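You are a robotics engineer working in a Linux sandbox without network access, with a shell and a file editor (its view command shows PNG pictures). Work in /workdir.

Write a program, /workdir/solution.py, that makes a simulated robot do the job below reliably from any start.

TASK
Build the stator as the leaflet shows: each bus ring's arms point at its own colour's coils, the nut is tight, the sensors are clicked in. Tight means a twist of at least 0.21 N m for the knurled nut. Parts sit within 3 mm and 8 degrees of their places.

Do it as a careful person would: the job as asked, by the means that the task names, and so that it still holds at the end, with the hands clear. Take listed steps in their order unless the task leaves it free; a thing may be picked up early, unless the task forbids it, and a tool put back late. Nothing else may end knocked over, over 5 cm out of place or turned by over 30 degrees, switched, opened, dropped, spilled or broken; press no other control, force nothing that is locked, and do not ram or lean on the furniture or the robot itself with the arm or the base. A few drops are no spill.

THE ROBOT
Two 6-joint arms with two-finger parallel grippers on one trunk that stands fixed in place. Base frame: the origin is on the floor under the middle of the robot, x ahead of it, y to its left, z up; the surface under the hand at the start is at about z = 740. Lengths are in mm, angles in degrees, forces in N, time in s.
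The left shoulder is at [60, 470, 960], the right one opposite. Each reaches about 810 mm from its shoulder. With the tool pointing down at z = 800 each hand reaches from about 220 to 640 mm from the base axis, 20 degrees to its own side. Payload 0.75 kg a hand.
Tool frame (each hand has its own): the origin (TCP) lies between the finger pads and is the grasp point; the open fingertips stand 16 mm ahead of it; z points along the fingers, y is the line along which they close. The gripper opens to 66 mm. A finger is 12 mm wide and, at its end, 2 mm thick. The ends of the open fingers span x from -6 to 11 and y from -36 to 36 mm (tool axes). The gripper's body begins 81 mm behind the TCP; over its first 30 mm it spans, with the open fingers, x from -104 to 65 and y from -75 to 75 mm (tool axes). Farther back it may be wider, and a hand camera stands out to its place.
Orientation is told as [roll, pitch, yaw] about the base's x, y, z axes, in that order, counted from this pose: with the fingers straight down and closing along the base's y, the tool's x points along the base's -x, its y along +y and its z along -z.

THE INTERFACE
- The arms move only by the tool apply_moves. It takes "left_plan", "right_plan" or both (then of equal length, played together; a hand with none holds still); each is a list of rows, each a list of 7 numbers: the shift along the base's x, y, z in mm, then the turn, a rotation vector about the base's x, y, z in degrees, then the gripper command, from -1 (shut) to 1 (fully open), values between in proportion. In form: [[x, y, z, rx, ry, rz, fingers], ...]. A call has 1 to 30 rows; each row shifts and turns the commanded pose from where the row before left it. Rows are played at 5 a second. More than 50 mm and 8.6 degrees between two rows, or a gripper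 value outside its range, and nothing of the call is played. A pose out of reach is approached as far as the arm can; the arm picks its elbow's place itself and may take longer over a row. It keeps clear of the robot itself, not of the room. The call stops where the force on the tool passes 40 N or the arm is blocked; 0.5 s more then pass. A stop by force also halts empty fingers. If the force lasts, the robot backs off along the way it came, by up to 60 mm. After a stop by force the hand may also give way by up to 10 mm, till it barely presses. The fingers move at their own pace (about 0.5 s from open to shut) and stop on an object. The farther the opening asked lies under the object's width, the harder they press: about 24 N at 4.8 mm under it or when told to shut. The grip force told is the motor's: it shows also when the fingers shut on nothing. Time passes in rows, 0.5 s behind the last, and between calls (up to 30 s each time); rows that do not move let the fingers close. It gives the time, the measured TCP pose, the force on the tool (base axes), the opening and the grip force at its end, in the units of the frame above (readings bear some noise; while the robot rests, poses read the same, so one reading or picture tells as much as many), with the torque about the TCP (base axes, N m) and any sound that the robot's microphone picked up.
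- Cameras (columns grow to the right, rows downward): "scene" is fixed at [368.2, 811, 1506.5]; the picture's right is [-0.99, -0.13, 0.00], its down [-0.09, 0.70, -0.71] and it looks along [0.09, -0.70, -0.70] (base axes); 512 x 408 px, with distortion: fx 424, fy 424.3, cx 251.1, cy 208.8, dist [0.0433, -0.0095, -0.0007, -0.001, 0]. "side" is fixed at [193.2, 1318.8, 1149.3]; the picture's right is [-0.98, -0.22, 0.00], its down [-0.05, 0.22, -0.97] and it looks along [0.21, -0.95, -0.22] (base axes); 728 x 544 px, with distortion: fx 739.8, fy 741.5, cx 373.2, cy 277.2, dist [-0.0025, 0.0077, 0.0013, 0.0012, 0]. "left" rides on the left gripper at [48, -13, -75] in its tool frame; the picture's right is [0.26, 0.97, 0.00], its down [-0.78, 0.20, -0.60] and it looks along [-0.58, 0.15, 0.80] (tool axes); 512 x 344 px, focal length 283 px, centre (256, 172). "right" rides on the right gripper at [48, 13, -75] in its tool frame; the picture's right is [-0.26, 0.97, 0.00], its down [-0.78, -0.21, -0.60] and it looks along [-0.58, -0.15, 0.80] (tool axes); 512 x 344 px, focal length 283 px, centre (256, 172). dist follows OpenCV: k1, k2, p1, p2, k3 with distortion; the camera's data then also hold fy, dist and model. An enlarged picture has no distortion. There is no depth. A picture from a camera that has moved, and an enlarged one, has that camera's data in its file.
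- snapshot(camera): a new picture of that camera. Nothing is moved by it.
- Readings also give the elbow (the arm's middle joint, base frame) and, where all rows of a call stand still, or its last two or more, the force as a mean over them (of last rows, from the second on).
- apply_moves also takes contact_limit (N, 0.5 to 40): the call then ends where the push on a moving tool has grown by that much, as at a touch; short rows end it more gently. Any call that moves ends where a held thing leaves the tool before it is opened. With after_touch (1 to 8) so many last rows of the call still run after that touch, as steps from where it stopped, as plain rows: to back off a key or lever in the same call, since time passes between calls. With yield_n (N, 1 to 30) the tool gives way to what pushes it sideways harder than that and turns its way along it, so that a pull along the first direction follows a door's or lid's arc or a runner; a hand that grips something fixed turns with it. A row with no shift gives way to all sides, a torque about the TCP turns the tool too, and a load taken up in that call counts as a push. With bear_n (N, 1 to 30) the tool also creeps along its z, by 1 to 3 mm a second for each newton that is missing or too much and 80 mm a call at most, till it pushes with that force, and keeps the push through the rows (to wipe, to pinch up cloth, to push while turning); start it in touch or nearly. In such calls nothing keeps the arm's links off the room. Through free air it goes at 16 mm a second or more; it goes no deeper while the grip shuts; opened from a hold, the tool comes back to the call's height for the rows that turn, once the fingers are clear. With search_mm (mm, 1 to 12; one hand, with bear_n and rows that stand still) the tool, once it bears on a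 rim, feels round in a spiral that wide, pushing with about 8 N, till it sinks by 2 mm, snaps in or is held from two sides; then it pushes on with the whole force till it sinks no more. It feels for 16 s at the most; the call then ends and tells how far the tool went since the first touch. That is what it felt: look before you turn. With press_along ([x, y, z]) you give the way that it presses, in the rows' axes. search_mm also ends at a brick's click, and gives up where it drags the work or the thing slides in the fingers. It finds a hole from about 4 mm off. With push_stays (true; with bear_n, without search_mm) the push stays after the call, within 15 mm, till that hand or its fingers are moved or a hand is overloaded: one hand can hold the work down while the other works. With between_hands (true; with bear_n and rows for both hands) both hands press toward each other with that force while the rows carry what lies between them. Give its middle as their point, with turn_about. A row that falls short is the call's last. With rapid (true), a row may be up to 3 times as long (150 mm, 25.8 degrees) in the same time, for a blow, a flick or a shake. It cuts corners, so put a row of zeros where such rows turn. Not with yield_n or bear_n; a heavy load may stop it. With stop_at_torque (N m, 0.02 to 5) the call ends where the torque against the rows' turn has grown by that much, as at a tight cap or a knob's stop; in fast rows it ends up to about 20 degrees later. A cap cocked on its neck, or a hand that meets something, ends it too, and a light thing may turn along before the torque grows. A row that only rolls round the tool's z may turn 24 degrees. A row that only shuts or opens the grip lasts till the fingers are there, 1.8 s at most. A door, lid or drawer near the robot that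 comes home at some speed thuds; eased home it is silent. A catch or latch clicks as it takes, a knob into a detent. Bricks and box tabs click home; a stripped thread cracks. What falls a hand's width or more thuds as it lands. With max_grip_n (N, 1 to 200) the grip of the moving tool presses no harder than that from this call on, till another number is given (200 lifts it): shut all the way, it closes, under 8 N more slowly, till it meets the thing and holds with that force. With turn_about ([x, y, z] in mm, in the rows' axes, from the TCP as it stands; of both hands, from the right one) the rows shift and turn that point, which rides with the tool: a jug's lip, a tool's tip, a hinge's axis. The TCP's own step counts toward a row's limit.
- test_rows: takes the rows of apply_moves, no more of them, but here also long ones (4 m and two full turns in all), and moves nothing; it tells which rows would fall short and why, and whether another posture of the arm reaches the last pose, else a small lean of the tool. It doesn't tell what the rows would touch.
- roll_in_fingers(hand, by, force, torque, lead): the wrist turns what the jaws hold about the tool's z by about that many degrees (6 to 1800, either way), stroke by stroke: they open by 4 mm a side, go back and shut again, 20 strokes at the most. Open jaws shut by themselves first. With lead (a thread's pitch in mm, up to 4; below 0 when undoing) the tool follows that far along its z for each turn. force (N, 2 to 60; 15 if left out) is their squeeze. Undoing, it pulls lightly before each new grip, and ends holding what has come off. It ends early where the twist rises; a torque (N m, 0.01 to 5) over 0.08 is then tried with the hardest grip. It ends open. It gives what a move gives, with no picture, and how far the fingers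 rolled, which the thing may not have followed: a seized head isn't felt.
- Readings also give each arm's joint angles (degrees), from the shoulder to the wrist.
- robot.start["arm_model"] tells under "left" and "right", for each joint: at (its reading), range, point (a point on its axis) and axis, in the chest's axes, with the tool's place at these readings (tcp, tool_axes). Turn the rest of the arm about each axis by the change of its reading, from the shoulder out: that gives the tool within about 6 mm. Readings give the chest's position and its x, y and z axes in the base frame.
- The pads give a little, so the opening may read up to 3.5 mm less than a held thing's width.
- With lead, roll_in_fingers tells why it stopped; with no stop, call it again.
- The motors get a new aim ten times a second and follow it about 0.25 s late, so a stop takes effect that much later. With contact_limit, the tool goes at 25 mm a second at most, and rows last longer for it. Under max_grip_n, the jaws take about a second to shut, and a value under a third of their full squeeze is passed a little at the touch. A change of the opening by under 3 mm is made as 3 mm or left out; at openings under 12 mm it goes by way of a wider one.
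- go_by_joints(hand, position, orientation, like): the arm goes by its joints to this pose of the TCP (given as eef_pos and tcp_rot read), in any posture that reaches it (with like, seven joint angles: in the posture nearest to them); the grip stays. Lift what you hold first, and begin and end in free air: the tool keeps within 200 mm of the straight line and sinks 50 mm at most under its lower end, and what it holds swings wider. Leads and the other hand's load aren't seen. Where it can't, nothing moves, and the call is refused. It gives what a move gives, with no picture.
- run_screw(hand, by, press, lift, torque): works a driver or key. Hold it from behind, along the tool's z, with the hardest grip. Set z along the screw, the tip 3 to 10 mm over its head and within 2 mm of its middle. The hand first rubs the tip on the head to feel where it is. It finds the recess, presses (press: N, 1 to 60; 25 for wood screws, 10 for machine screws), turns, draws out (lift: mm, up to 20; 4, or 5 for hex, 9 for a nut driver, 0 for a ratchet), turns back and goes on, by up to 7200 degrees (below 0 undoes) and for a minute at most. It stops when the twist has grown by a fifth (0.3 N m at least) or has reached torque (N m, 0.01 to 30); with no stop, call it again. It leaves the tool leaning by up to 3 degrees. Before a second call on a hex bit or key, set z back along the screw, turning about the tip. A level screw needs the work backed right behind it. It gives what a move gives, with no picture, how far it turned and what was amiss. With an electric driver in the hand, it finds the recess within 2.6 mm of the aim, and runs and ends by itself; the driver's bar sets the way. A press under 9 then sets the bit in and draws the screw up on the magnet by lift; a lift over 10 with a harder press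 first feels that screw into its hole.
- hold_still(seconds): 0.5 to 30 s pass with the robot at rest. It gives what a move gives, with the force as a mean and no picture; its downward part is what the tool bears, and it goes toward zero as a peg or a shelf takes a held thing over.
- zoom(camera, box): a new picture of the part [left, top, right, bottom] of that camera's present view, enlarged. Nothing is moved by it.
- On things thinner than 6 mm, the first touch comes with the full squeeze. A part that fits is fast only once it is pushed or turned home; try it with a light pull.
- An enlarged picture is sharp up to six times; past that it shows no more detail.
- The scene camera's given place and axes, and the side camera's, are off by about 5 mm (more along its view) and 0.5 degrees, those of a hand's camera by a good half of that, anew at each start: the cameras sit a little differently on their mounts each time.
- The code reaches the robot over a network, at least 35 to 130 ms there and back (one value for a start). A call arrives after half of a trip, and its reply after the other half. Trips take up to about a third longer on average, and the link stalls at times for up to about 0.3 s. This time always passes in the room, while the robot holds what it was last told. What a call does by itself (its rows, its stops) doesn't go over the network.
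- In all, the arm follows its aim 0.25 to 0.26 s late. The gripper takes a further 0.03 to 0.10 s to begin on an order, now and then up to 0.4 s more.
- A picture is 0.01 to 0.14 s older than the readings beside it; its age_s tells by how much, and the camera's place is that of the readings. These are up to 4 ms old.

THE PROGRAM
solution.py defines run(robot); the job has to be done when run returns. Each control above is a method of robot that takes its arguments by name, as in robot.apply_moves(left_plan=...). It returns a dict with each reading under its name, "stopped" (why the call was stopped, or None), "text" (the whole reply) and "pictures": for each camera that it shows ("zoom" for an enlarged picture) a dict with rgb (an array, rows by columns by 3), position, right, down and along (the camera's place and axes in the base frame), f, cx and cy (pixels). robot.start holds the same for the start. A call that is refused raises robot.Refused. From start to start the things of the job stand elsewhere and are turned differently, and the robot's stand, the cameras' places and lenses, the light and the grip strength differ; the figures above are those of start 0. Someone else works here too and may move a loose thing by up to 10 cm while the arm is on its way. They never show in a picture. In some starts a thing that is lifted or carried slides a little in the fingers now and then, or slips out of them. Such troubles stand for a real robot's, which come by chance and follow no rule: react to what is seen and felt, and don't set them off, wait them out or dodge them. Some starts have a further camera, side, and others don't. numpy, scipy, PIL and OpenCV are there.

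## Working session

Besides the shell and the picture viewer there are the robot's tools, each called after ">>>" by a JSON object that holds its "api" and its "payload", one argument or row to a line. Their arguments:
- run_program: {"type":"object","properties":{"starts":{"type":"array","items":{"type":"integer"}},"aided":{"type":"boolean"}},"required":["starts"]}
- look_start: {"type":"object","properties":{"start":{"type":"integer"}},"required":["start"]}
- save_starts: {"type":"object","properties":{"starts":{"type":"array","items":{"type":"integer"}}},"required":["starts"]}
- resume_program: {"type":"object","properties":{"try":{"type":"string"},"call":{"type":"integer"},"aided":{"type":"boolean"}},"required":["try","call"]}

Start 0 reads:
clock: 0.0
left_eef_pos: [283.8, 50.6, 1048.2]
left_tcp_rot: [0.9, 0.6, -0.2]
left_ft_force: [0.2, -0.3, -1.0]
left_torque: [-0.01, -0.04, 0.02]
left_opening: 65.9
left_finger_force: 0.1
left_joint angles: [61.9, 25.3, 0.0, 56.6, 0.1, 99.1, 61.6]
left_elbow: [145.8, 308.9, 1205.8]
right_eef_pos: [418.5, -300.2, 1010.2]
right_tcp_rot: [-0.4, 0.8, 0.2]
right_ft_force: [-0.7, 0.0, -0.3]
right_torque: [-0.02, 0.02, -0.01]
right_opening: 65.9
right_finger_force: 0.1
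right_joint angles: [25.4, 8.3, 0.0, 89.0, 0.0, 83.6, 25.1]
right_elbow: [151.9, -426.0, 1248.1]
chest position: [-0.1, -0.0, 959.8]
chest axes: [[1.0, 0.0, 0.0], [0.0, 1.0, 0.0], [0.0, 0.0, 1.0]]
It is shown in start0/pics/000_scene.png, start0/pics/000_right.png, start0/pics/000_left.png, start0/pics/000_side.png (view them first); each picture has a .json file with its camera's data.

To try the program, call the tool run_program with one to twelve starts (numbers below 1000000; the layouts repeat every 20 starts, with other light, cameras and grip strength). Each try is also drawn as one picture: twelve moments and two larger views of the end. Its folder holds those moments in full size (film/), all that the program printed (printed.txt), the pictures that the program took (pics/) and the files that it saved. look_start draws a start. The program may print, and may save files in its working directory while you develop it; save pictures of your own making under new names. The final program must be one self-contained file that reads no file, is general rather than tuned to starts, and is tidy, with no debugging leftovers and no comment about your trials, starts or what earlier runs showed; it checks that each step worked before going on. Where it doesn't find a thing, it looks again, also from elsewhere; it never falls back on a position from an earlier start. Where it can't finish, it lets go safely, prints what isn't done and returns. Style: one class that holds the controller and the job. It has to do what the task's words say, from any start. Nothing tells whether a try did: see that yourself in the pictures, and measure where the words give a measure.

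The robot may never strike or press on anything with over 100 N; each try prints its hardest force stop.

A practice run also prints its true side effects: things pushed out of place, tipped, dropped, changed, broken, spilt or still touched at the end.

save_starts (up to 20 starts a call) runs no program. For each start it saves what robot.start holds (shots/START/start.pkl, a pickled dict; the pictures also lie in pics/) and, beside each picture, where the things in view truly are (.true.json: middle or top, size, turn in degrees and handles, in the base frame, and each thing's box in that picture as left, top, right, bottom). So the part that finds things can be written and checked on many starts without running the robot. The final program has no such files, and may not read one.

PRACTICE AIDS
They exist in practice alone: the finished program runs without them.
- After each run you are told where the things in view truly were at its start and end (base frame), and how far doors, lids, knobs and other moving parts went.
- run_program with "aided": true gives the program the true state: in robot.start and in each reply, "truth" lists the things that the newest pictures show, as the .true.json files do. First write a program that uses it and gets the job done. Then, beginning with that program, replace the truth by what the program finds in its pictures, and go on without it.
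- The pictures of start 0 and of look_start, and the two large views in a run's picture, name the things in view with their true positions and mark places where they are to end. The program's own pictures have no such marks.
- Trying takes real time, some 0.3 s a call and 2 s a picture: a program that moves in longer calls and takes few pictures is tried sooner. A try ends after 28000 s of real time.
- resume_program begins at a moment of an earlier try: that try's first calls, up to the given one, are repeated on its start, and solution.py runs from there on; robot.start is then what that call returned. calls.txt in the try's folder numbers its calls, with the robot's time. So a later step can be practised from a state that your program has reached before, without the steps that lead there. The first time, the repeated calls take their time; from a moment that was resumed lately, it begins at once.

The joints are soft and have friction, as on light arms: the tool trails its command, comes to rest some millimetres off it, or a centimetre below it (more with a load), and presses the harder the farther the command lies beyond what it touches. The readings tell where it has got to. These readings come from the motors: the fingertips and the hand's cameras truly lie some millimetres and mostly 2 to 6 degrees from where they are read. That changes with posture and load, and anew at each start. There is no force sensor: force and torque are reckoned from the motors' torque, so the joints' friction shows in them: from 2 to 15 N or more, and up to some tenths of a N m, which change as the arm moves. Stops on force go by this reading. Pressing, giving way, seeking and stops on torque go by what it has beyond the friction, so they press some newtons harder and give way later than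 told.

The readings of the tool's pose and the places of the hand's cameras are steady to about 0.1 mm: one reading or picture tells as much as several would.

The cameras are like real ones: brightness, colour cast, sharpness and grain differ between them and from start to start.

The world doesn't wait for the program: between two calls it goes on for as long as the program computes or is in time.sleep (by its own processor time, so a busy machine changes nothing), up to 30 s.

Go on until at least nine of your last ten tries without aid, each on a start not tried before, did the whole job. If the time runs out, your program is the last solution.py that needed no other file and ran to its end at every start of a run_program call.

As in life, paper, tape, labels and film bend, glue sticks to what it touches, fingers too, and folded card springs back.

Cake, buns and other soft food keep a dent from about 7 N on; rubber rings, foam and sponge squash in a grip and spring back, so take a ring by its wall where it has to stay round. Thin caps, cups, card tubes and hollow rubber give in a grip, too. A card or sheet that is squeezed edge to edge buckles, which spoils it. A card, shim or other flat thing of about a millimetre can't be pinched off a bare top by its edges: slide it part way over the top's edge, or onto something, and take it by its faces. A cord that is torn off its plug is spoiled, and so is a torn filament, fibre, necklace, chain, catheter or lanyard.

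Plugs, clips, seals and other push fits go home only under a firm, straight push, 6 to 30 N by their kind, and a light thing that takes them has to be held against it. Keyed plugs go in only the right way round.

```bash
cd /workdir; ls -laR . | head -60; nproc; free -g; python3 -c "import sys; print(sys.version)"; python3 -c "import cv2, scipy, numpy; print(cv2.__version__, scipy.__version__, numpy.__version__)"
```

```text
.:
total 16
drwxr-xr-x  4 agent agent 4096 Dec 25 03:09 .
drwxr-xr-x 22 root  root  4096 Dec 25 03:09 ..
drwxr-xr-x  2 agent agent 4096 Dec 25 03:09 pics
drwxr-xr-x  3 agent agent 4096 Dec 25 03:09 start0

./pics:
total 8
drwxr-xr-x 2 agent agent 4096 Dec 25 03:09 .
drwxr-xr-x 4 agent agent 4096 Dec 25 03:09 ..

./start0:
total 12
drwxr-xr-x 3 agent agent 4096 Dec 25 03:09 .
drwxr-xr-x 4 agent agent 4096 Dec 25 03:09 ..
drwxr-xr-x 2 agent agent 4096 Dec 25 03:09 pics

./start0/pics:
total 1328
drwxr-xr-x 2 agent agent   4096 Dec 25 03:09 .
drwxr-xr-x 3 agent agent   4096 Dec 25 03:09 ..
-rw-r--r-- 1 agent agent    195 Jan  1  1970 000_left.json
-rw-r--r-- 1 agent agent 278515 Jan  1  1970 000_left.png
-rw-r--r-- 1 agent agent    199 Jan  1  1970 000_right.json
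-rw-r--r-- 1 agent agent 215555 Jan  1  1970 000_right.png
-rw-r--r-- 1 agent agent    275 Jan  1  1970 000_scene.json
-rw-r--r-- 1 agent agent 279303 Jan  1  1970 000_scene.png
-rw-r--r-- 1 agent agent    275 Jan  1  1970 000_side.json
-rw-r--r-- 1 agent agent 555999 Jan  1  1970 000_side.png
2
               total        used        free      shared  buff/cache   available
Mem:               3           0           3           0           0           3
Swap:              0           0           0
3.13.15 (main, Aug  5 2026, 12:25:43) [GCC 15.3.0]
4.12.0 1.16.1 2.3.5
```

View /workdir/start0/pics/000_scene.png

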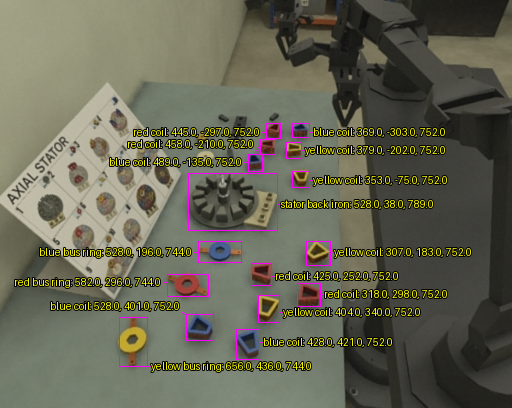

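View /workdir/start0/pics/000_right.png

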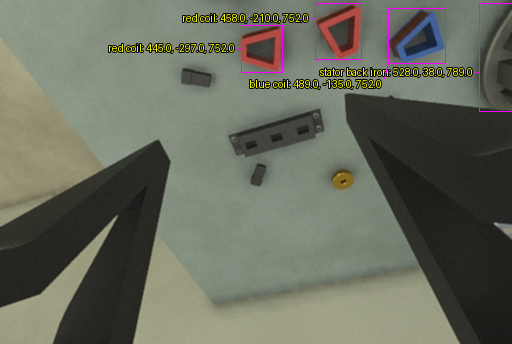

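View /workdir/start0/pics/000_left.png

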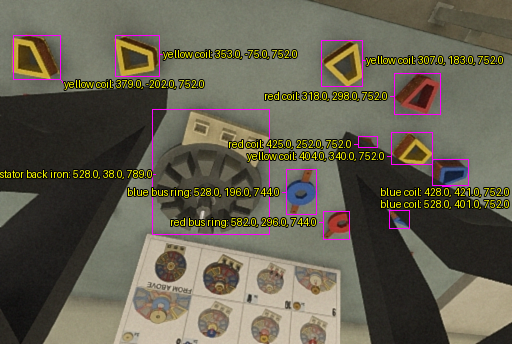

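View /workdir/start0/pics/000_side.png

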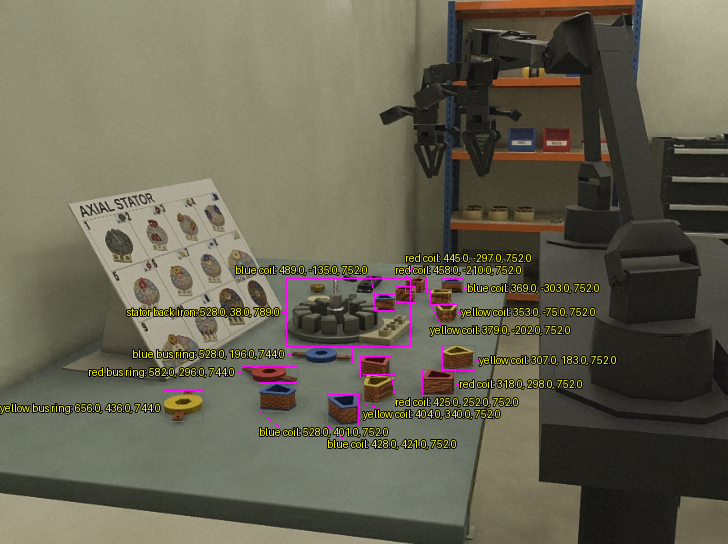

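>>> {"api": "save_starts", "payload": {
  "starts": [0,1,2,3,4,5,6,7,8,9,10,11,12,13,14,15,16,17,18,19]
}}

```text
shots/0: start.pkl, pics/000_scene.true.json, pics/000_right.true.json, pics/000_left.true.json, pics/000_side.true.json
shots/1: start.pkl, pics/000_scene.true.json, pics/000_right.true.json, pics/000_left.true.json, pics/000_side.true.json
shots/2: start.pkl, pics/000_scene.true.json, pics/000_right.true.json, pics/000_left.true.json, pics/000_side.true.json
shots/3: start.pkl, pics/000_scene.true.json, pics/000_right.true.json, pics/000_left.true.json, pics/000_side.true.json
shots/4: start.pkl, pics/000_scene.true.json, pics/000_right.true.json, pics/000_left.true.json, pics/000_side.true.json
shots/5: start.pkl, pics/000_scene.true.json, pics/000_right.true.json, pics/000_left.true.json, pics/000_side.true.json
shots/6: start.pkl, pics/000_scene.true.json, pics/000_right.true.json, pics/000_left.true.json, pics/000_side.true.json
shots/7: start.pkl, pics/000_scene.true.json, pics/000_right.true.json, pics/000_left.true.json, pics/000_side.true.json
shots/8: start.pkl, pics/000_scene.true.json, pics/000_right.true.json, pics/000_left.true.json, pics/000_side.true.json
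shots/9: start.pkl, pics/000_scene.true.json, pics/000_right.true.json, pics/000_left.true.json, pics/000_side.true.json
shots/10: start.pkl, pics/000_scene.true.json, pics/000_right.true.json, pics/000_left.true.json, pics/000_side.true.json
shots/11: start.pkl, pics/000_scene.true.json, pics/000_right.true.json, pics/000_left.true.json, pics/000_side.true.json
shots/12: start.pkl, pics/000_scene.true.json, pics/000_right.true.json, pics/000_left.true.json, pics/000_side.true.json
shots/13: start.pkl, pics/000_scene.true.json, pics/000_right.true.json, pics/000_left.true.json, pics/000_side.true.json
shots/14: start.pkl, pics/000_scene.true.json, pics/000_right.true.json, pics/000_left.true.json, pics/000_side.true.json
shots/15: start.pkl, pics/000_scene.true.json, pics/000_right.true.json, pics/000_left.true.json, pics/000_side.true.json
shots/16: start.pkl, pics/000_scene.true.json, pics/000_right.true.json, pics/000_left.true.json, pics/000_side.true.json
shots/17: start.pkl, pics/000_scene.true.json, pics/000_right.true.json, pics/000_left.true.json, pics/000_side.true.json
shots/18: start.pkl, pics/000_scene.true.json, pics/000_right.true.json, pics/000_left.true.json, pics/000_side.true.json
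shots/19: start.pkl, pics/000_scene.true.json, pics/000_right.true.json, pics/000_left.true.json, pics/000_side.true.json
```

```bash
cd /workdir; cat start0/pics/*.json; ls -R shots | head -40
```

```text
{"position": [235.6, 36.6, 1122.9], "right": [-0.2515, 0.9677, 0.0176], "down": [0.7827, 0.1927, 0.5918], "along": [0.5693, 0.1626, -0.8059], "f": 282.7, "cx": 256.0, "cy": 172.0, "age_s": 0.039}{"position": [371.9, -286.4, 1085.7], "right": [0.2529, 0.9674, -0.0107], "down": [0.7849, -0.1987, 0.5869], "along": [0.5657, -0.1569, -0.8096], "f": 282.7, "cx": 256.0, "cy": 172.0, "age_s": 0.038}{"position": [368.2, 811.0, 1506.5], "right": [-0.9911, -0.1333, 0.0], "down": [-0.0939, 0.6982, -0.7097], "along": [0.0946, -0.7033, -0.7045], "f": 424.0, "cx": 251.1, "cy": 208.8, "fy": 424.3, "dist": [0.0433, -0.0095, -0.0007, -0.001, 0], "model": "radial", "age_s": 0.05}{"position": [193.2, 1318.8, 1149.3], "right": [-0.9764, -0.216, 0.0], "down": [-0.0485, 0.2191, -0.9745], "along": [0.2104, -0.9515, -0.2244], "f": 739.8, "cx": 373.2, "cy": 277.2, "fy": 741.5, "dist": [-0.0025, 0.0077, 0.0013, 0.0012, 0], "model": "radial", "age_s": 0.063}shots:
0
1
10
11
12
13
14
15
16
17
18
19
2
3
4
5
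6
7
8
9

shots/0:
pics
start.pkl

shots/0/pics:
000_left.json
000_left.png
000_left.true.json
000_right.json
000_right.png
000_right.true.json
000_scene.json
000_scene.png
000_scene.true.json
000_side.json
000_side.png
000_side.true.json
```

```bash
cd /workdir; cat shots/0/pics/000_scene.true.json; echo; cat shots/0/pics/000_right.true.json; python3 -c "
import pickle
d=pickle.load(open('shots/0/start.pkl','rb'))
for k,v in d.items():
    if k=='pictures':
        for c,p in v.items(): print(c,{a:(b if a!='rgb' else b.shape) for a,b in p.items()})
    else: print(k,':',v)
"
```

```text
{"time_s": 0.0, "things": [{"name": "stator back iron", "centre": [528.0, 38.0, 789.0], "size": [184.0, 220.0, 98.0], "yaw": -98.0, "tilt": 0, "foot_top_z": [740.0, 837.0], "box": [188, 173, 277, 230]}, {"name": "red coil", "centre": [425.0, 252.0, 752.0], "size": [44.0, 42.0, 24.0], "yaw": 91.0, "tilt": 0, "foot_top_z": [740.0, 764.0], "box": [251, 263, 271, 285]}, {"name": "red coil", "centre": [458.0, -210.0, 752.0], "size": [44.0, 42.0, 24.0], "yaw": 95.0, "tilt": 0, "foot_top_z": [740.0, 764.0], "box": [260, 139, 275, 154]}, {"name": "yellow coil", "centre": [307.0, 183.0, 752.0], "size": [44.0, 42.0, 24.0], "yaw": 138.0, "tilt": 0, "foot_top_z": [740.0, 764.0], "box": [306, 241, 330, 265]}, {"name": "yellow coil", "centre": [379.0, -202.0, 752.0], "size": [44.0, 42.0, 24.0], "yaw": -89.0, "tilt": 0, "foot_top_z": [740.0, 764.0], "box": [286, 142, 301, 158]}, {"name": "blue coil", "centre": [528.0, 401.0, 752.0], "size": [44.0, 42.0, 24.0], "yaw": -104.0, "tilt": 0, "foot_top_z": [740.0, 764.0], "box": [186, 314, 213, 340]}, {"name": "blue coil", "centre": [369.0, -303.0, 752.0], "size": [44.0, 42.0, 24.0], "yaw": 118.0, "tilt": 0, "foot_top_z": [740.0, 764.0], "box": [292, 123, 309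, 137]}, {"name": "red coil", "centre": [318.0, 298.0, 752.0], "size": [44.0, 42.0, 24.0], "yaw": -95.0, "tilt": 0, "foot_top_z": [740.0, 764.0], "box": [297, 283, 320, 306]}, {"name": "red coil", "centre": [445.0, -297.0, 752.0], "size": [44.0, 42.0, 24.0], "yaw": -19.0, "tilt": 0, "foot_top_z": [740.0, 764.0], "box": [266, 123, 280, 138]}, {"name": "yellow coil", "centre": [404.0, 340.0, 752.0], "size": [44.0, 42.0, 24.0], "yaw": 170.0, "tilt": 0, "foot_top_z": [740.0, 764.0], "box": [258, 295, 279, 322]}, {"name": "yellow coil", "centre": [353.0, -75.0, 752.0], "size": [44.0, 42.0, 24.0], "yaw": -173.0, "tilt": 0, "foot_top_z": [740.0, 764.0], "box": [292, 171, 309, 187]}, {"name": "blue coil", "centre": [428.0, 421.0, 752.0], "size": [44.0, 42.0, 24.0], "yaw": -152.0, "tilt": 0, "foot_top_z": [740.0, 764.0], "box": [236, 329, 259, 359]}, {"name": "blue coil", "centre": [489.0, -135.0, 752.0], "size": [44.0, 42.0, 24.0], "yaw": 18.0, "tilt": 0, "foot_top_z": [740.0, 764.0], "box": [248, 154, 262, 171]}, {"name": "red bus ring", "centre": [582.0, 296.0, 744.0], "size": [52.0, 100.0, 9.0], "yaw": -109.0, "tilt": 0, "foot_top_z": [740.0, 749.0], "box": [167, 274, 208, 296]}, {"name": "yellow bus ring", "centre": [656.0, 436.0, 744.0], "size": [52.0, 100.0, 9.0], "yaw": -163.0, "tilt": 0, "foot_top_z": [740.0, 749.0], "box": [119, 317, 147, 366]}, {"name": "blue bus ring", "centre": [528.0, 196.0, 744.0], "size": [52.0, 100.0, 9.0], "yaw": 92.0, "tilt": 0, "foot_top_z": [740.0, 749.0], "box": [198, 241, 241, 262]}]}
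{"time_s": 0.0, "things": [{"name": "stator back iron", "centre": [528.0, 38.0, 789.0], "size": [184.0, 220.0, 98.0], "yaw": -98.0, "tilt": 0, "foot_top_z": [740.0, 837.0], "box": [479, 3, 512, 111]}, {"name": "red coil", "centre": [425.0, 252.0, 752.0], "size": [44.0, 42.0, 24.0], "yaw": 91.0, "tilt": 0, "foot_top_z": [740.0, 764.0]}, {"name": "red coil", "centre": [458.0, -210.0, 752.0], "size": [44.0, 42.0, 24.0], "yaw": 95.0, "tilt": 0, "foot_top_z": [740.0, 764.0], "box": [315, 3, 361, 59]}, {"name": "yellow coil", "centre": [307.0, 183.0, 752.0], "size": [44.0, 42.0, 24.0], "yaw": 138.0, "tilt": 0, "foot_top_z": [740.0, 764.0]}, {"name": "yellow coil", "centre": [379.0, -202.0, 752.0], "size": [44.0, 42.0, 24.0], "yaw": -89.0, "tilt": 0, "foot_top_z": [740.0, 764.0]}, {"name": "blue coil", "centre": [528.0, 401.0, 752.0], "size": [44.0, 42.0, 24.0], "yaw": -104.0, "tilt": 0, "foot_top_z": [740.0, 764.0]}, {"name": "blue coil", "centre": [369.0, -303.0, 752.0], "size": [44.0, 42.0, 24.0], "yaw": 118.0, "tilt": 0, "foot_top_z": [740.0, 764.0]}, {"name": "red coil", "centre": [318.0, 298.0, 752.0], "size": [44.0, 42.0, 24.0], "yaw": -95.0, "tilt": 0, "foot_top_z": [740.0, 764.0]}, {"name": "red coil", "centre": [445.0, -297.0, 752.0], "size": [44.0, 42.0, 24.0], "yaw": -19.0, "tilt": 0, "foot_top_z": [740.0, 764.0], "box": [241, 25, 282, 72]}, {"name": "yellow coil", "centre": [404.0, 340.0, 752.0], "size": [44.0, 42.0, 24.0], "yaw": 170.0, "tilt": 0, "foot_top_z": [740.0, 764.0]}, {"name": "yellow coil", "centre": [353.0, -75.0, 752.0], "size": [44.0, 42.0, 24.0], "yaw": -173.0, "tilt": 0, "foot_top_z": [740.0, 764.0]}, {"name": "blue coil", "centre": [428.0, 421.0, 752.0], "size": [44.0, 42.0, 24.0], "yaw": -152.0, "tilt": 0, "foot_top_z": [740.0, 764.0]}, {"name":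 "blue coil", "centre": [489.0, -135.0, 752.0], "size": [44.0, 42.0, 24.0], "yaw": 18.0, "tilt": 0, "foot_top_z": [740.0, 764.0], "box": [388, 8, 445, 63]}, {"name": "red bus ring", "centre": [582.0, 296.0, 744.0], "size": [52.0, 100.0, 9.0], "yaw": -109.0, "tilt": 0, "foot_top_z": [740.0, 749.0]}, {"name": "yellow bus ring", "centre": [656.0, 436.0, 744.0], "size": [52.0, 100.0, 9.0], "yaw": -163.0, "tilt": 0, "foot_top_z": [740.0, 749.0]}, {"name": "blue bus ring", "centre": [528.0, 196.0, 744.0], "size": [52.0, 100.0, 9.0], "yaw": 92.0, "tilt": 0, "foot_top_z": [740.0, 749.0]}]}stopped : None
text : clock: 0.0
left_eef_pos: [283.8, 50.6, 1048.2]
left_tcp_rot: [0.9, 0.6, -0.2]
left_ft_force: [0.2, -0.3, -1.0]
left_torque: [-0.01, -0.04, 0.02]
left_opening: 65.9
left_finger_force: 0.1
left_joint angles: [61.9, 25.3, 0.0, 56.6, 0.1, 99.1, 61.6]
left_elbow: [145.8, 308.9, 1205.8]
right_eef_pos: [418.5, -300.2, 1010.2]
right_tcp_rot: [-0.4, 0.8, 0.2]
right_ft_force: [-0.7, 0.0, -0.3]
right_torque: [-0.02, 0.02, -0.01]
right_opening: 65.9
right_finger_force: 0.1
right_joint angles: [25.4, 8.3, 0.0, 89.0, 0.0, 83.6, 25.1]
right_elbow: [151.9, -426.0, 1248.1]
chest position: [-0.1, -0.0, 959.8]
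chest axes: [[1.0, 0.0, 0.0], [0.0, 1.0, 0.0], [0.0, 0.0, 1.0]]
clock : 0.0
left_eef_pos : [283.8, 50.6, 1048.2]
left_tcp_rot : [0.9, 0.6, -0.2]
left_ft_force : [0.2, -0.3, -1.0]
left_torque : [-0.01, -0.04, 0.02]
left_opening : 65.9
left_finger_force : 0.1
left_joint angles : [61.9, 25.3, 0.0, 56.6, 0.1, 99.1, 61.6]
left_elbow : [145.8, 308.9, 1205.8]
right_eef_pos : [418.5, -300.2, 1010.2]
right_tcp_rot : [-0.4, 0.8, 0.2]
right_ft_force : [-0.7, 0.0, -0.3]
right_torque : [-0.02, 0.02, -0.01]
right_opening : 65.9
right_finger_force : 0.1
right_joint angles : [25.4, 8.3, 0.0, 89.0, 0.0, 83.6, 25.1]
right_elbow : [151.9, -426.0, 1248.1]
chest position : [-0.1, -0.0, 959.8]
chest axes : [[1.0, 0.0, 0.0], [0.0, 1.0, 0.0], [0.0, 0.0, 1.0]]
scene {'position': array([ 368.2,  811. , 1506.5]), 'right': array([-0.9911, -0.1333,  0.    ]), 'down': array([-0.0939,  0.6982, -0.7097]), 'along': array([ 0.0946, -0.7033, -0.7045]), 'f': 424.0, 'cx': 251.1, 'cy': 208.8, 'fy': 424.3, 'dist': array([ 0.0433, -0.0095, -0.0007, -0.001 ,  0.    ]), 'model': 'radial', 'age_s': 0.05, 'rgb': (408, 512, 3)}
right {'position': array([ 371.9, -286.4, 1085.7]), 'right': array([ 0.2529,  0.9674, -0.0107]), 'down': array([ 0.7849, -0.1987,  0.5869]), 'along': array([ 0.5657, -0.1569, -0.8096]), 'f': 282.7, 'cx': 256.0, 'cy': 172.0, 'age_s': 0.038, 'rgb': (344, 512, 3)}
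left {'position': array([ 235.6,   36.6, 1122.9]), 'right': array([-0.2515,  0.9677,  0.0176]), 'down': array([0.7827, 0.1927, 0.5918]), 'along': array([ 0.5693,  0.1626, -0.8059]), 'f': 282.7, 'cx': 256.0, 'cy': 172.0, 'age_s': 0.039, 'rgb': (344, 512, 3)}
side {'position': array([ 193.2, 1318.8, 1149.3]), 'right': array([-0.9764, -0.216 ,  0.    ]), 'down': array([-0.0485,  0.2191, -0.9745]), 'along': array([ 0.2104, -0.9515, -0.2244]), 'f': 739.8, 'cx': 373.2, 'cy': 277.2, 'fy': 741.5, 'dist': array([-0.0025,  0.0077,  0.0013,  0.0012,  0.    ]), 'model': 'radial', 'age_s': 0.063, 'rgb': (544, 728, 3)}
arm_model : {'left': {'at': [61.89, 25.3, 0.0, 56.65, 0.13, 99.15, 61.62], 'range': [[-175.0, 175.0], [-104.0, 70.0], [0.0, 0.0], [2.0, 178.0], [-175.0, 175.0], [-105.0, 126.0], [-175.0, 175.0]], 'point': [[60.0, 470.0, -48.0], [60.0, 470.0, 0.0], [60.0, 470.0, 0.0], [145.8, 309.4, 245.8], [239.1, 134.8, 273.8], [285.7, 47.4, 287.8], [284.5, 49.1, 183.1]], 'axis': [[0.0, 0.0, -1.0], [0.8821, 0.4711, 0.0], [0.0, 0.0, 0.0], [0.8821, 0.4711, 0.0], [-0.4665, 0.8734, -0.1401], [0.8822, 0.4708, -0.0023], [0.011, -0.0158, 0.9998]], 'slides': [False, False, False, False, False, False, False], 'tcp': [283.6, 50.6, 88.1], 'tool_axes': [[-0.9999, 0.0042, 0.0103], [0.0043, 0.9999, 0.0157], [-0.0103, 0.0157, -0.9998]]}, 'right': {'at': [25.35, 8.31, 0.0, 88.99, 0.01, 83.65, 25.1], 'range': [[-175.0, 175.0], [-104.0, 70.0], [0.0, 0.0], [2.0, 178.0], [-175.0, 175.0], [-105.0, 126.0], [-175.0, 175.0]], 'point': [[60.0, -470.0, -48.1], [60.0, -470.0, 0.0], [60.0, -470.0, 0.0], [152.4, -426.2, 288.2], [331.7, -341.3, 262.8], [421.3, -298.8, 250.1], [419.8, -299.5, 145.4]], 'axis': [[0.0, 0.0, 1.0], [-0.4282, 0.9037, 0.0], [0.0, 0.0, 0.0], [-0.4282, 0.9037, 0.0], [0.8964, 0.4247, -0.127],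 [-0.4282, 0.9037, 0.0002], [-0.0149, -0.0069, -0.9999]], 'slides': [False, False, False, False, False, False, False], 'tcp': [418.4, -300.2, 50.4], 'tool_axes': [[-0.9999, -0.0035, 0.0142], [-0.0036, 1.0, -0.0068], [-0.0141, -0.0069, -0.9999]]}}
```

```bash
cd /workdir; mkdir -p tmp; cat > tmp/mont.py <<'E'
import pickle, numpy as np, cv2
ims=[]
for s in range(20):
    d=pickle.load(open(f'shots/{s}/start.pkl','rb'))
    im=d['pictures']['scene']['rgb'].copy()
    print(s, {c:p['rgb'].shape for c,p in d['pictures'].items()}, d['pictures']['scene']['position'], d['pictures']['scene']['f'], d['left_eef_pos'], d['right_eef_pos'], d['chest position'])
    im=cv2.resize(im,(512,408))
    cv2.putText(im,str(s),(5,25),0,0.8,(255,255,0),2)
    ims.append(im)
for k in range(2):
    sub=ims[k*12:(k+1)*12]
    while len(sub)<12: sub.append(np.zeros_like(ims[0]))
    m=np.vstack([np.hstack(sub[i*4:i*4+4]) for i in range(3)])
    cv2.imwrite(f'tmp/m{k}.png',m[...,::-1])
E
python3 tmp/mont.py
```

```text
0 {'scene': (408, 512, 3), 'right': (344, 512, 3), 'left': (344, 512, 3), 'side': (544, 728, 3)} [ 368.2  811.  1506.5] 424.0 [283.8, 50.6, 1048.2] [418.5, -300.2, 1010.2] [-0.1, -0.0, 959.8]
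1 {'scene': (408, 512, 3), 'right': (344, 512, 3), 'left': (344, 512, 3), 'side': (544, 728, 3)} [ 159.5  955.3 1490.4] 475.0 [328.8, 127.3, 1009.3] [309.5, -170.5, 1063.9] [0.1, 0.0, 960.1]
2 {'scene': (408, 512, 3), 'right': (344, 512, 3), 'left': (344, 512, 3), 'side': (544, 728, 3)} [ 202.1  832.6 1623.8] 365.0 [336.6, 105.1, 1003.6] [306.5, -175.6, 1064.5] [-0.1, 0.3, 960.1]
3 {'scene': (408, 512, 3), 'right': (344, 512, 3), 'left': (344, 512, 3), 'side': (544, 728, 3)} [ 283.8  883.8 1475.1] 422.0 [334.3, 111.8, 1034.2] [320.2, -148.5, 1042.5] [-0.2, -0.1, 960.0]
4 {'scene': (408, 512, 3), 'right': (344, 512, 3), 'left': (344, 512, 3), 'side': (544, 728, 3)} [ 251.5  952.4 1470.5] 419.8 [361.7, 253.2, 1057.9] [338.4, -98.1, 993.6] [-0.1, -0.0, 960.0]
5 {'scene': (408, 512, 3), 'right': (344, 512, 3), 'left': (344, 512, 3), 'side': (544, 728, 3)} [ 106.2  856.5 1531.4] 442.6 [277.1, 83.4, 1049.3] [355.0, -219.8, 1076.0] [-0.0, 0.0, 960.0]
6 {'scene': (408, 512, 3), 'right': (344, 512, 3), 'left': (344, 512, 3), 'side': (544, 728, 3)} [-212.2 1077.2 1561.4] 552.8 [342.0, 84.7, 1023.8] [356.9, -286.0, 1064.2] [-0.0, -0.1, 959.8]
7 {'scene': (408, 512, 3), 'right': (344, 512, 3), 'left': (344, 512, 3), 'side': (544, 728, 3)} [ 193.7  961.4 1484.7] 453.5 [279.9, 69.9, 1044.3] [314.1, -161.0, 1058.6] [-0.1, 0.1, 959.9]
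8 {'scene': (408, 512, 3), 'right': (344, 512, 3), 'left': (344, 512, 3), 'side': (544, 728, 3)} [ 818.3  565.9 1652.1] 376.9 [280.7, 65.5, 1067.0] [350.5, -226.1, 1073.0] [0.1, 0.1, 960.0]
9 {'scene': (408, 512, 3), 'right': (344, 512, 3), 'left': (344, 512, 3), 'side': (544, 728, 3)} [ 570.4  978.  1470.3] 398.6 [343.1, 80.5, 996.8] [259.5, -126.7, 1086.4] [0.1, 0.2, 959.9]
10 {'scene': (408, 512, 3), 'right': (344, 512, 3), 'left': (344, 512, 3), 'side': (544, 728, 3)} [ 804.4 -191.3 1681. ] 452.5 [326.0, 137.1, 1053.4] [364.4, -201.8, 986.4] [-0.1, 0.0, 960.0]
11 {'scene': (408, 512, 3), 'right': (344, 512, 3), 'left': (344, 512, 3), 'side': (544, 728, 3)} [ 238.6  855.  1455.6] 434.4 [349.4, 41.0, 999.9] [452.9, -294.5, 987.2] [0.0, 0.1, 960.1]
12 {'scene': (408, 512, 3), 'right': (344, 512, 3), 'left': (344, 512, 3), 'side': (544, 728, 3)} [ 757.5 -624.3 1469.7] 447.5 [348.2, 52.4, 1005.6] [383.2, -294.4, 1007.7] [-0.0, -0.2, 959.9]
13 {'scene': (408, 512, 3), 'right': (344, 512, 3), 'left': (344, 512, 3), 'side': (544, 728, 3)} [ 207.3  941.2 1587.8] 382.9 [262.3, 122.0, 1076.0] [274.3, -86.6, 1051.9] [0.1, 0.1, 959.9]
14 {'scene': (408, 512, 3), 'right': (344, 512, 3), 'left': (344, 512, 3), 'side': (544, 728, 3)} [-166.6 -959.3 2148.6] 552.8 [343.0, 81.3, 1023.2] [395.7, -233.0, 1011.7] [0.0, -0.1, 959.9]
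15 {'scene': (408, 512, 3), 'right': (344, 512, 3), 'left': (344, 512, 3), 'side': (544, 728, 3)} [ 685.3 -388.3 1679.4] 426.8 [327.4, 132.8, 1019.7] [367.5, -196.8, 1002.7] [0.0, -0.1, 960.0]
16 {'scene': (408, 512, 3), 'right': (344, 512, 3), 'left': (344, 512, 3), 'side': (544, 728, 3)} [ 138.9  852.5 1609.1] 427.0 [272.3, 97.0, 1076.4] [325.1, -137.1, 1012.8] [0.1, -0.1, 960.1]
17 {'scene': (408, 512, 3), 'right': (344, 512, 3), 'left': (344, 512, 3), 'side': (544, 728, 3)} [  81.3  907.3 1538.1] 489.3 [328.5, 258.6, 1043.6] [277.1, -80.3, 1067.4] [-0.1, -0.1, 960.0]
18 {'scene': (408, 512, 3), 'right': (344, 512, 3), 'left': (344, 512, 3), 'side': (544, 728, 3)} [ 402.6 -524.9 1526.2] 486.4 [318.2, 153.0, 1063.9] [325.5, -135.8, 1032.9] [-0.0, -0.1, 959.8]
19 {'scene': (408, 512, 3), 'right': (344, 512, 3), 'left': (344, 512, 3), 'side': (544, 728, 3)} [ 175.2  962.5 1403. ] 476.0 [336.4, 105.5, 1029.7] [309.4, -170.1, 1074.3] [0.0, -0.1, 960.0]
```

View /workdir/tmp/m0.png

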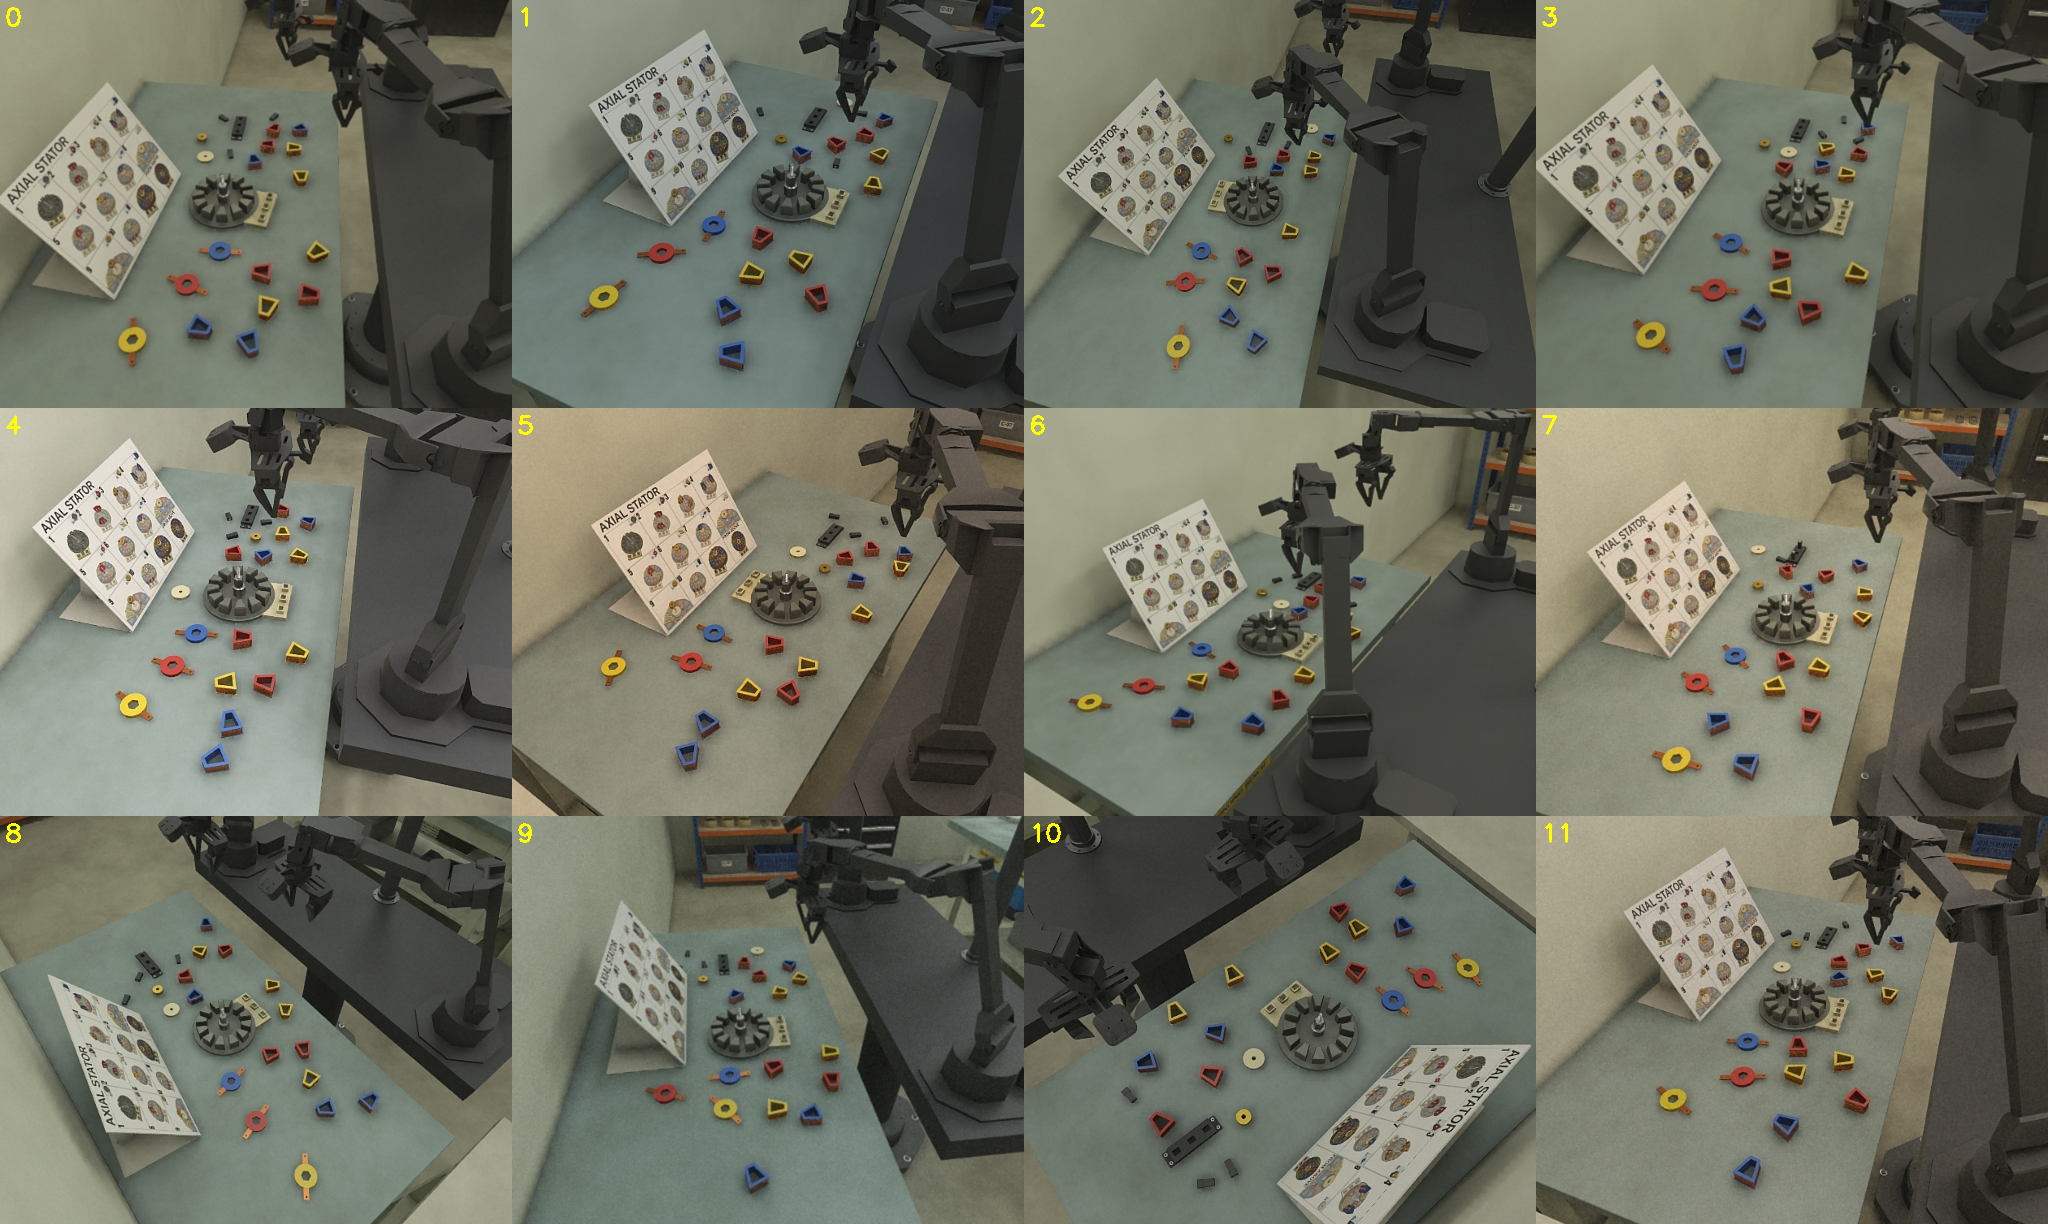

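View /workdir/tmp/m1.png

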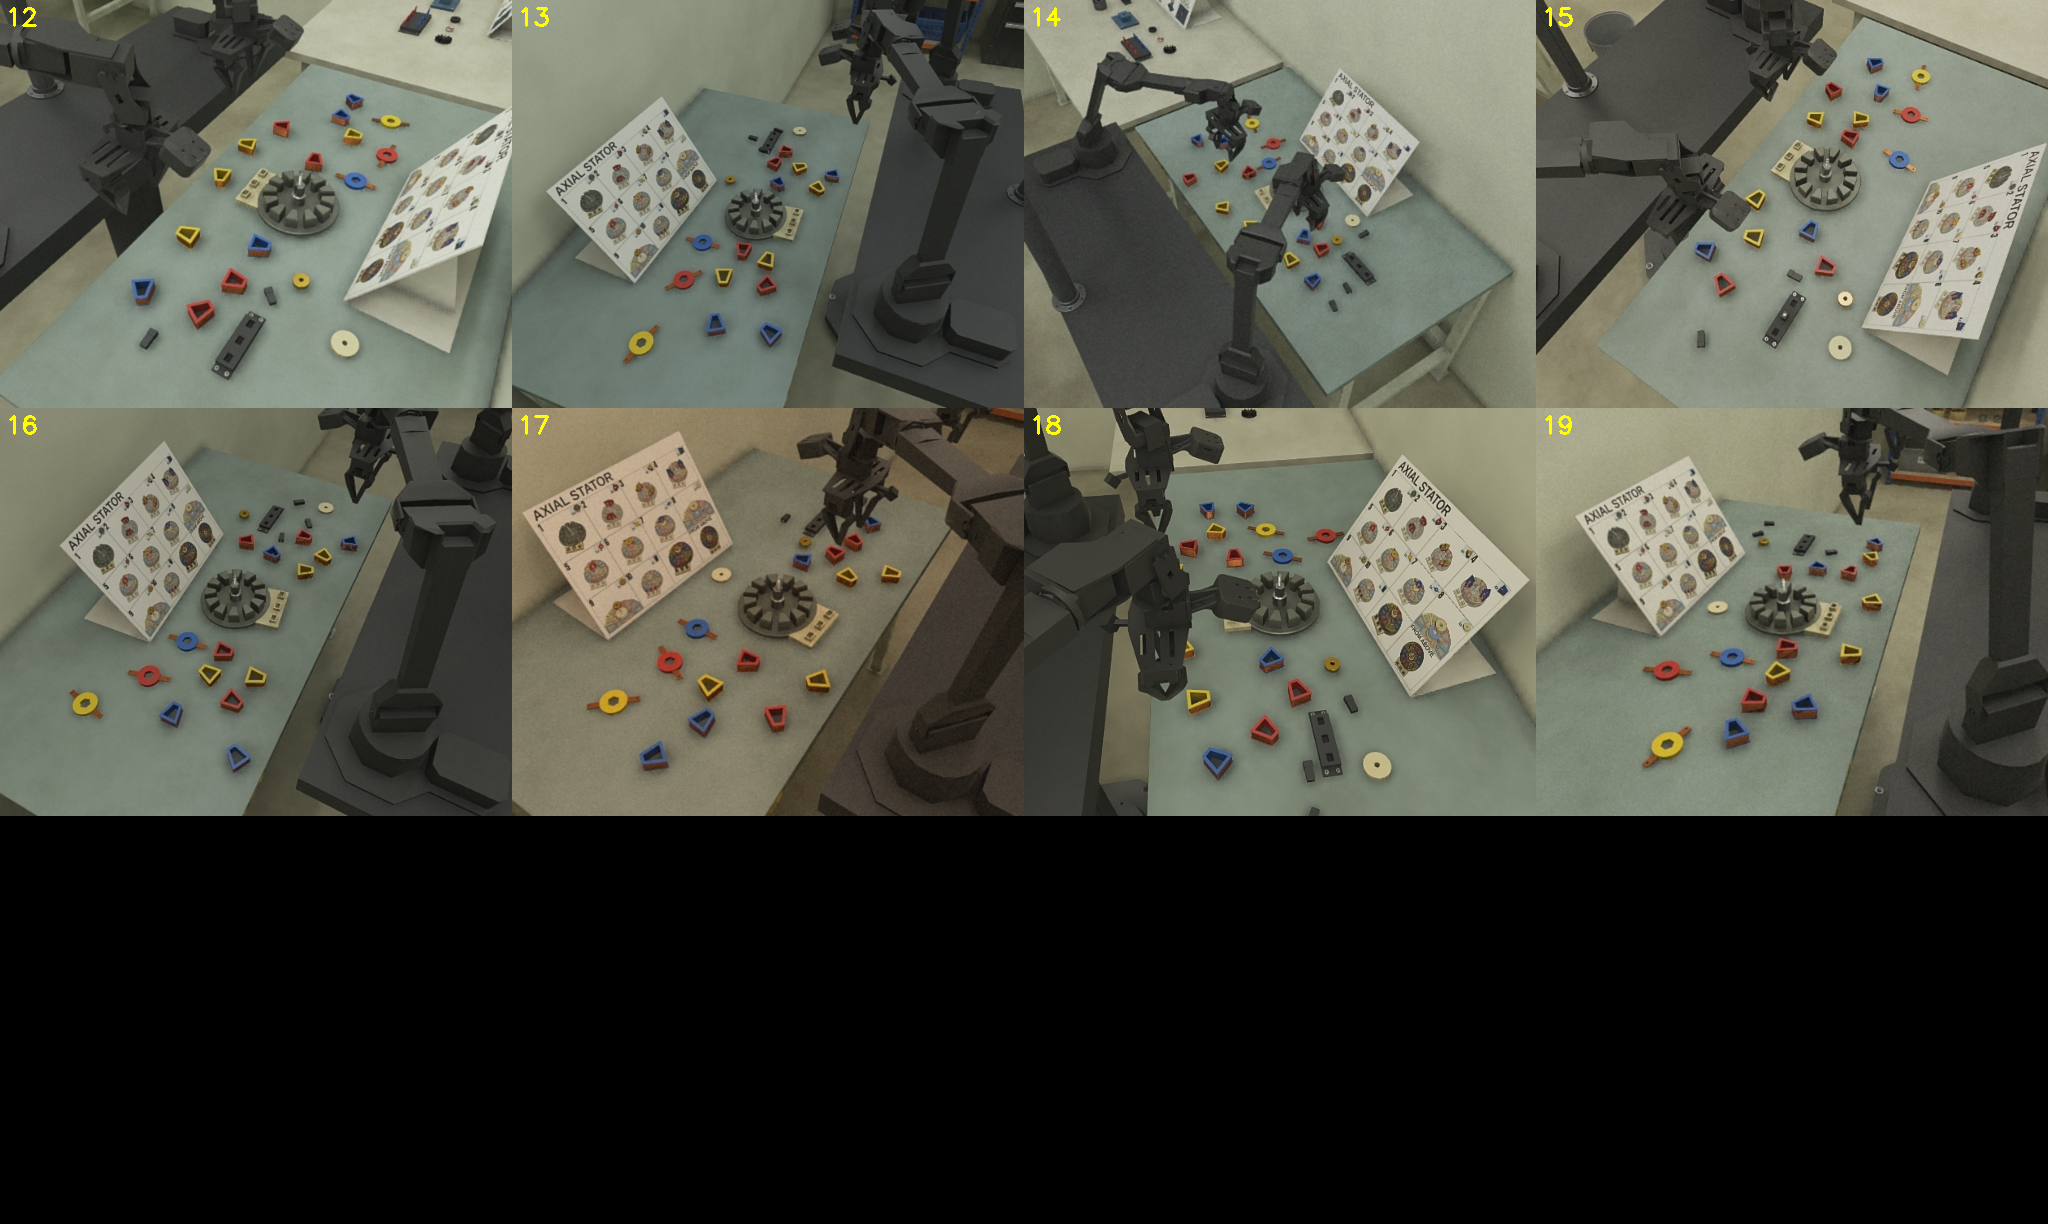

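```bash
cd /workdir; cat > solution.py <<'E'
import numpy as np
def run(robot):
    r=robot.apply_moves(left_plan=[[0,0,0,0,0,0,1]])
    print(r['text']); print(r.keys()); print(list(r['pictures']))
    for box in ([60,170,300,380],[70,180,160,260],[130,190,220,270],[170,180,260,260],[280,270,420,360],[295,275,375,330]):
        r=robot.zoom(camera='side',box=box)
        p=r['pictures']['zoom']; print(p['rgb'].shape,{k:v for k,v in p.items() if k!='rgb'})
    r=robot.apply_moves(left_plan=[[8,0,3,0,-5,0,1]]*5)
    print(r['text'])
    r=robot.snapshot(camera='left')
    print(r['text'])
E
```

```text
(no output)
```

>>> {"api": "run_program", "payload": {
  "starts": [0]
}}

```text
start 0: the program ran to its end; ended at 3 s after 9 calls; force stops 0; side effects: none; picture: runs/002_start0/film.png
truly, at the start (base frame, mm): stator back iron middle [528.0, 38.0, 789.0], turned -98.0 degrees; red coil middle [425.0, 252.0, 752.0], turned 91.0 degrees; red coil middle [458.0, -210.0, 752.0], turned 95.0 degrees; yellow coil middle [307.0, 183.0, 752.0], turned 138.0 degrees; yellow coil middle [379.0, -202.0, 752.0], turned -89.0 degrees; blue coil middle [528.0, 401.0, 752.0], turned -104.0 degrees; blue coil middle [369.0, -303.0, 752.0], turned 118.0 degrees; red coil middle [318.0, 298.0, 752.0], turned -95.0 degrees; red coil middle [445.0, -297.0, 752.0], turned -19.0 degrees; yellow coil middle [404.0, 340.0, 752.0], turned 170.0 degrees; yellow coil middle [353.0, -75.0, 752.0], turned -173.0 degrees; blue coil middle [428.0, 421.0, 752.0], turned -152.0 degrees; blue coil middle [489.0, -135.0, 752.0], turned 18.0 degrees; red bus ring middle [582.0, 296.0, 744.0], turned -109.0 degrees; yellow bus ring middle [656.0, 436.0, 744.0], turned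 -163.0 degrees; blue bus ring middle [528.0, 196.0, 744.0], turned 92.0 degrees
truly, at the end (base frame, mm): stator back iron middle [528.0, 38.0, 789.0], turned -98.0 degrees; red coil middle [425.0, 252.0, 752.0], turned 91.0 degrees; red coil middle [458.0, -210.0, 752.0], turned 95.0 degrees; yellow coil middle [307.0, 183.0, 752.0], turned 138.0 degrees; yellow coil middle [379.0, -202.0, 752.0], turned -89.0 degrees; blue coil middle [528.0, 401.0, 752.0], turned -104.0 degrees; blue coil middle [369.0, -303.0, 752.0], turned 118.0 degrees; red coil middle [318.0, 298.0, 752.0], turned -95.0 degrees; red coil middle [445.0, -297.0, 752.0], turned -19.0 degrees; yellow coil middle [404.0, 340.0, 752.0], turned 170.0 degrees; yellow coil middle [353.0, -75.0, 752.0], turned -173.0 degrees; blue coil middle [428.0, 421.0, 752.0], turned -152.0 degrees; blue coil middle [489.0, -135.0, 752.0], turned 18.0 degrees; red bus ring middle [582.0, 296.0, 744.0], turned -109.0 degrees; yellow bus ring middle [656.0, 436.0, 744.0], turned -163.0 degrees; blue bus ring middle [528.0, 196.0, 744.0], turned 92.0 degrees
_elbow', 'right_eef_pos', 'right_tcp_rot', 'right_ft_force', 'right_mean force', 'right_torque', 'right_opening', 'right_finger_force', 'right_joint angles', 'right_elbow', "left joints allow a turn about the tool's z of", 'chest position', 'chest axes', 'pictures'])
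[]
(543, 728, 3) {'position': array([ 193.2, 1318.8, 1149.3]), 'right': array([-0.9764, -0.216 ,  0.    ]), 'down': array([-0.0485,  0.2191, -0.9745]), 'along': array([ 0.2104, -0.9515, -0.2244]), 'f': 1913.5, 'cx': 864.6, 'cy': 277.4, 'age_s': 0.072}
(543, 728, 3) {'position': array([ 193.2, 1318.8, 1149.3]), 'right': array([-0.9764, -0.216 ,  0.    ]), 'down': array([-0.0485,  0.2191, -0.9745]), 'along': array([ 0.2104, -0.9515, -0.2244]), 'f': 5021.2, 'cx': 2119.5, 'cy': 660.1, 'age_s': 0.075}
(543, 728, 3) {'position': array([ 193.2, 1318.8, 1149.3]), 'right': array([-0.9764, -0.216 ,  0.    ]), 'down': array([-0.0485,  0.2191, -0.9745]), 'along': array([ 0.2104, -0.9515, -0.2244]), 'f': 5021.2, 'cx': 1711.1, 'cy': 591.9, 'age_s': 0.058}
(543, 728, 3) {'position': array([ 193.2, 1318.8, 1149.3]), 'right': array([-0.9764, -0.216 ,  0.    ]), 'down': array([-0.0485,  0.2191, -0.9745]), 'along': array([ 0.2104, -0.9515, -0.2244]), 'f': 5021.2, 'cx': 1438.9, 'cy': 659.6, 'age_s': 0.052}
(543, 728, 3) {'position': array([ 193.2, 1318.8, 1149.3]), 'right': array([-0.9764, -0.216 ,  0.    ]), 'down': array([-0.0485,  0.2191, -0.9745]), 'along': array([ 0.2104, -0.9515, -0.2244]), 'f': 3846.5, 'cx': 484.7, 'cy': 75.2, 'age_s': 0.045}
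(543, 728, 3) {'position': array([ 193.2, 1318.8, 1149.3]), 'right': array([-0.9764, -0.216 ,  0.    ]), 'down': array([-0.0485,  0.2191, -0.9745]), 'along': array([ 0.2104, -0.9515, -0.2244]), 'f': 6727.4, 'cx': 711.5, 'cy': 42.1, 'age_s': 0.105}
clock: 2.8
left_eef_pos: [324.5, 48.0, 1055.2]
left_tcp_rot: [1.9, -23.7, -1.2]
left_ft_force: [6.7, -15.0, 4.7]
left_torque: [0.13, 0.18, 0.07]
left_opening: 65.9
left_finger_force: 0.0
left_joint angles: [66.6, 21.6, 0.0, 64.4, -22.3, 85.9, 65.8]
left_elbow: [126.2, 318.0, 1217.0]
right_eef_pos: [418.4, -300.1, 1010.2]
right_tcp_rot: [-0.3, 0.8, 0.2]
right_ft_force: [2.1, 0.1, 1.0]
right_torque: [-0.05, -0.03, -0.03]
right_opening: 65.9
right_finger_force: 0.0
right_joint angles: [25.3, 8.3, 0.0, 89.0, 0.1, 83.6, 25.1]
right_elbow: [151.9, -426.0, 1248.1]
left joints allow a turn about the tool's z of: [240.0, -100.0]
chest position: [-0.1, -0.0, 959.8]
chest axes: [[1.0, 0.0, 0.0], [0.0, 1.0, 0.0], [0.0, 0.0, 1.0]]
taken
```

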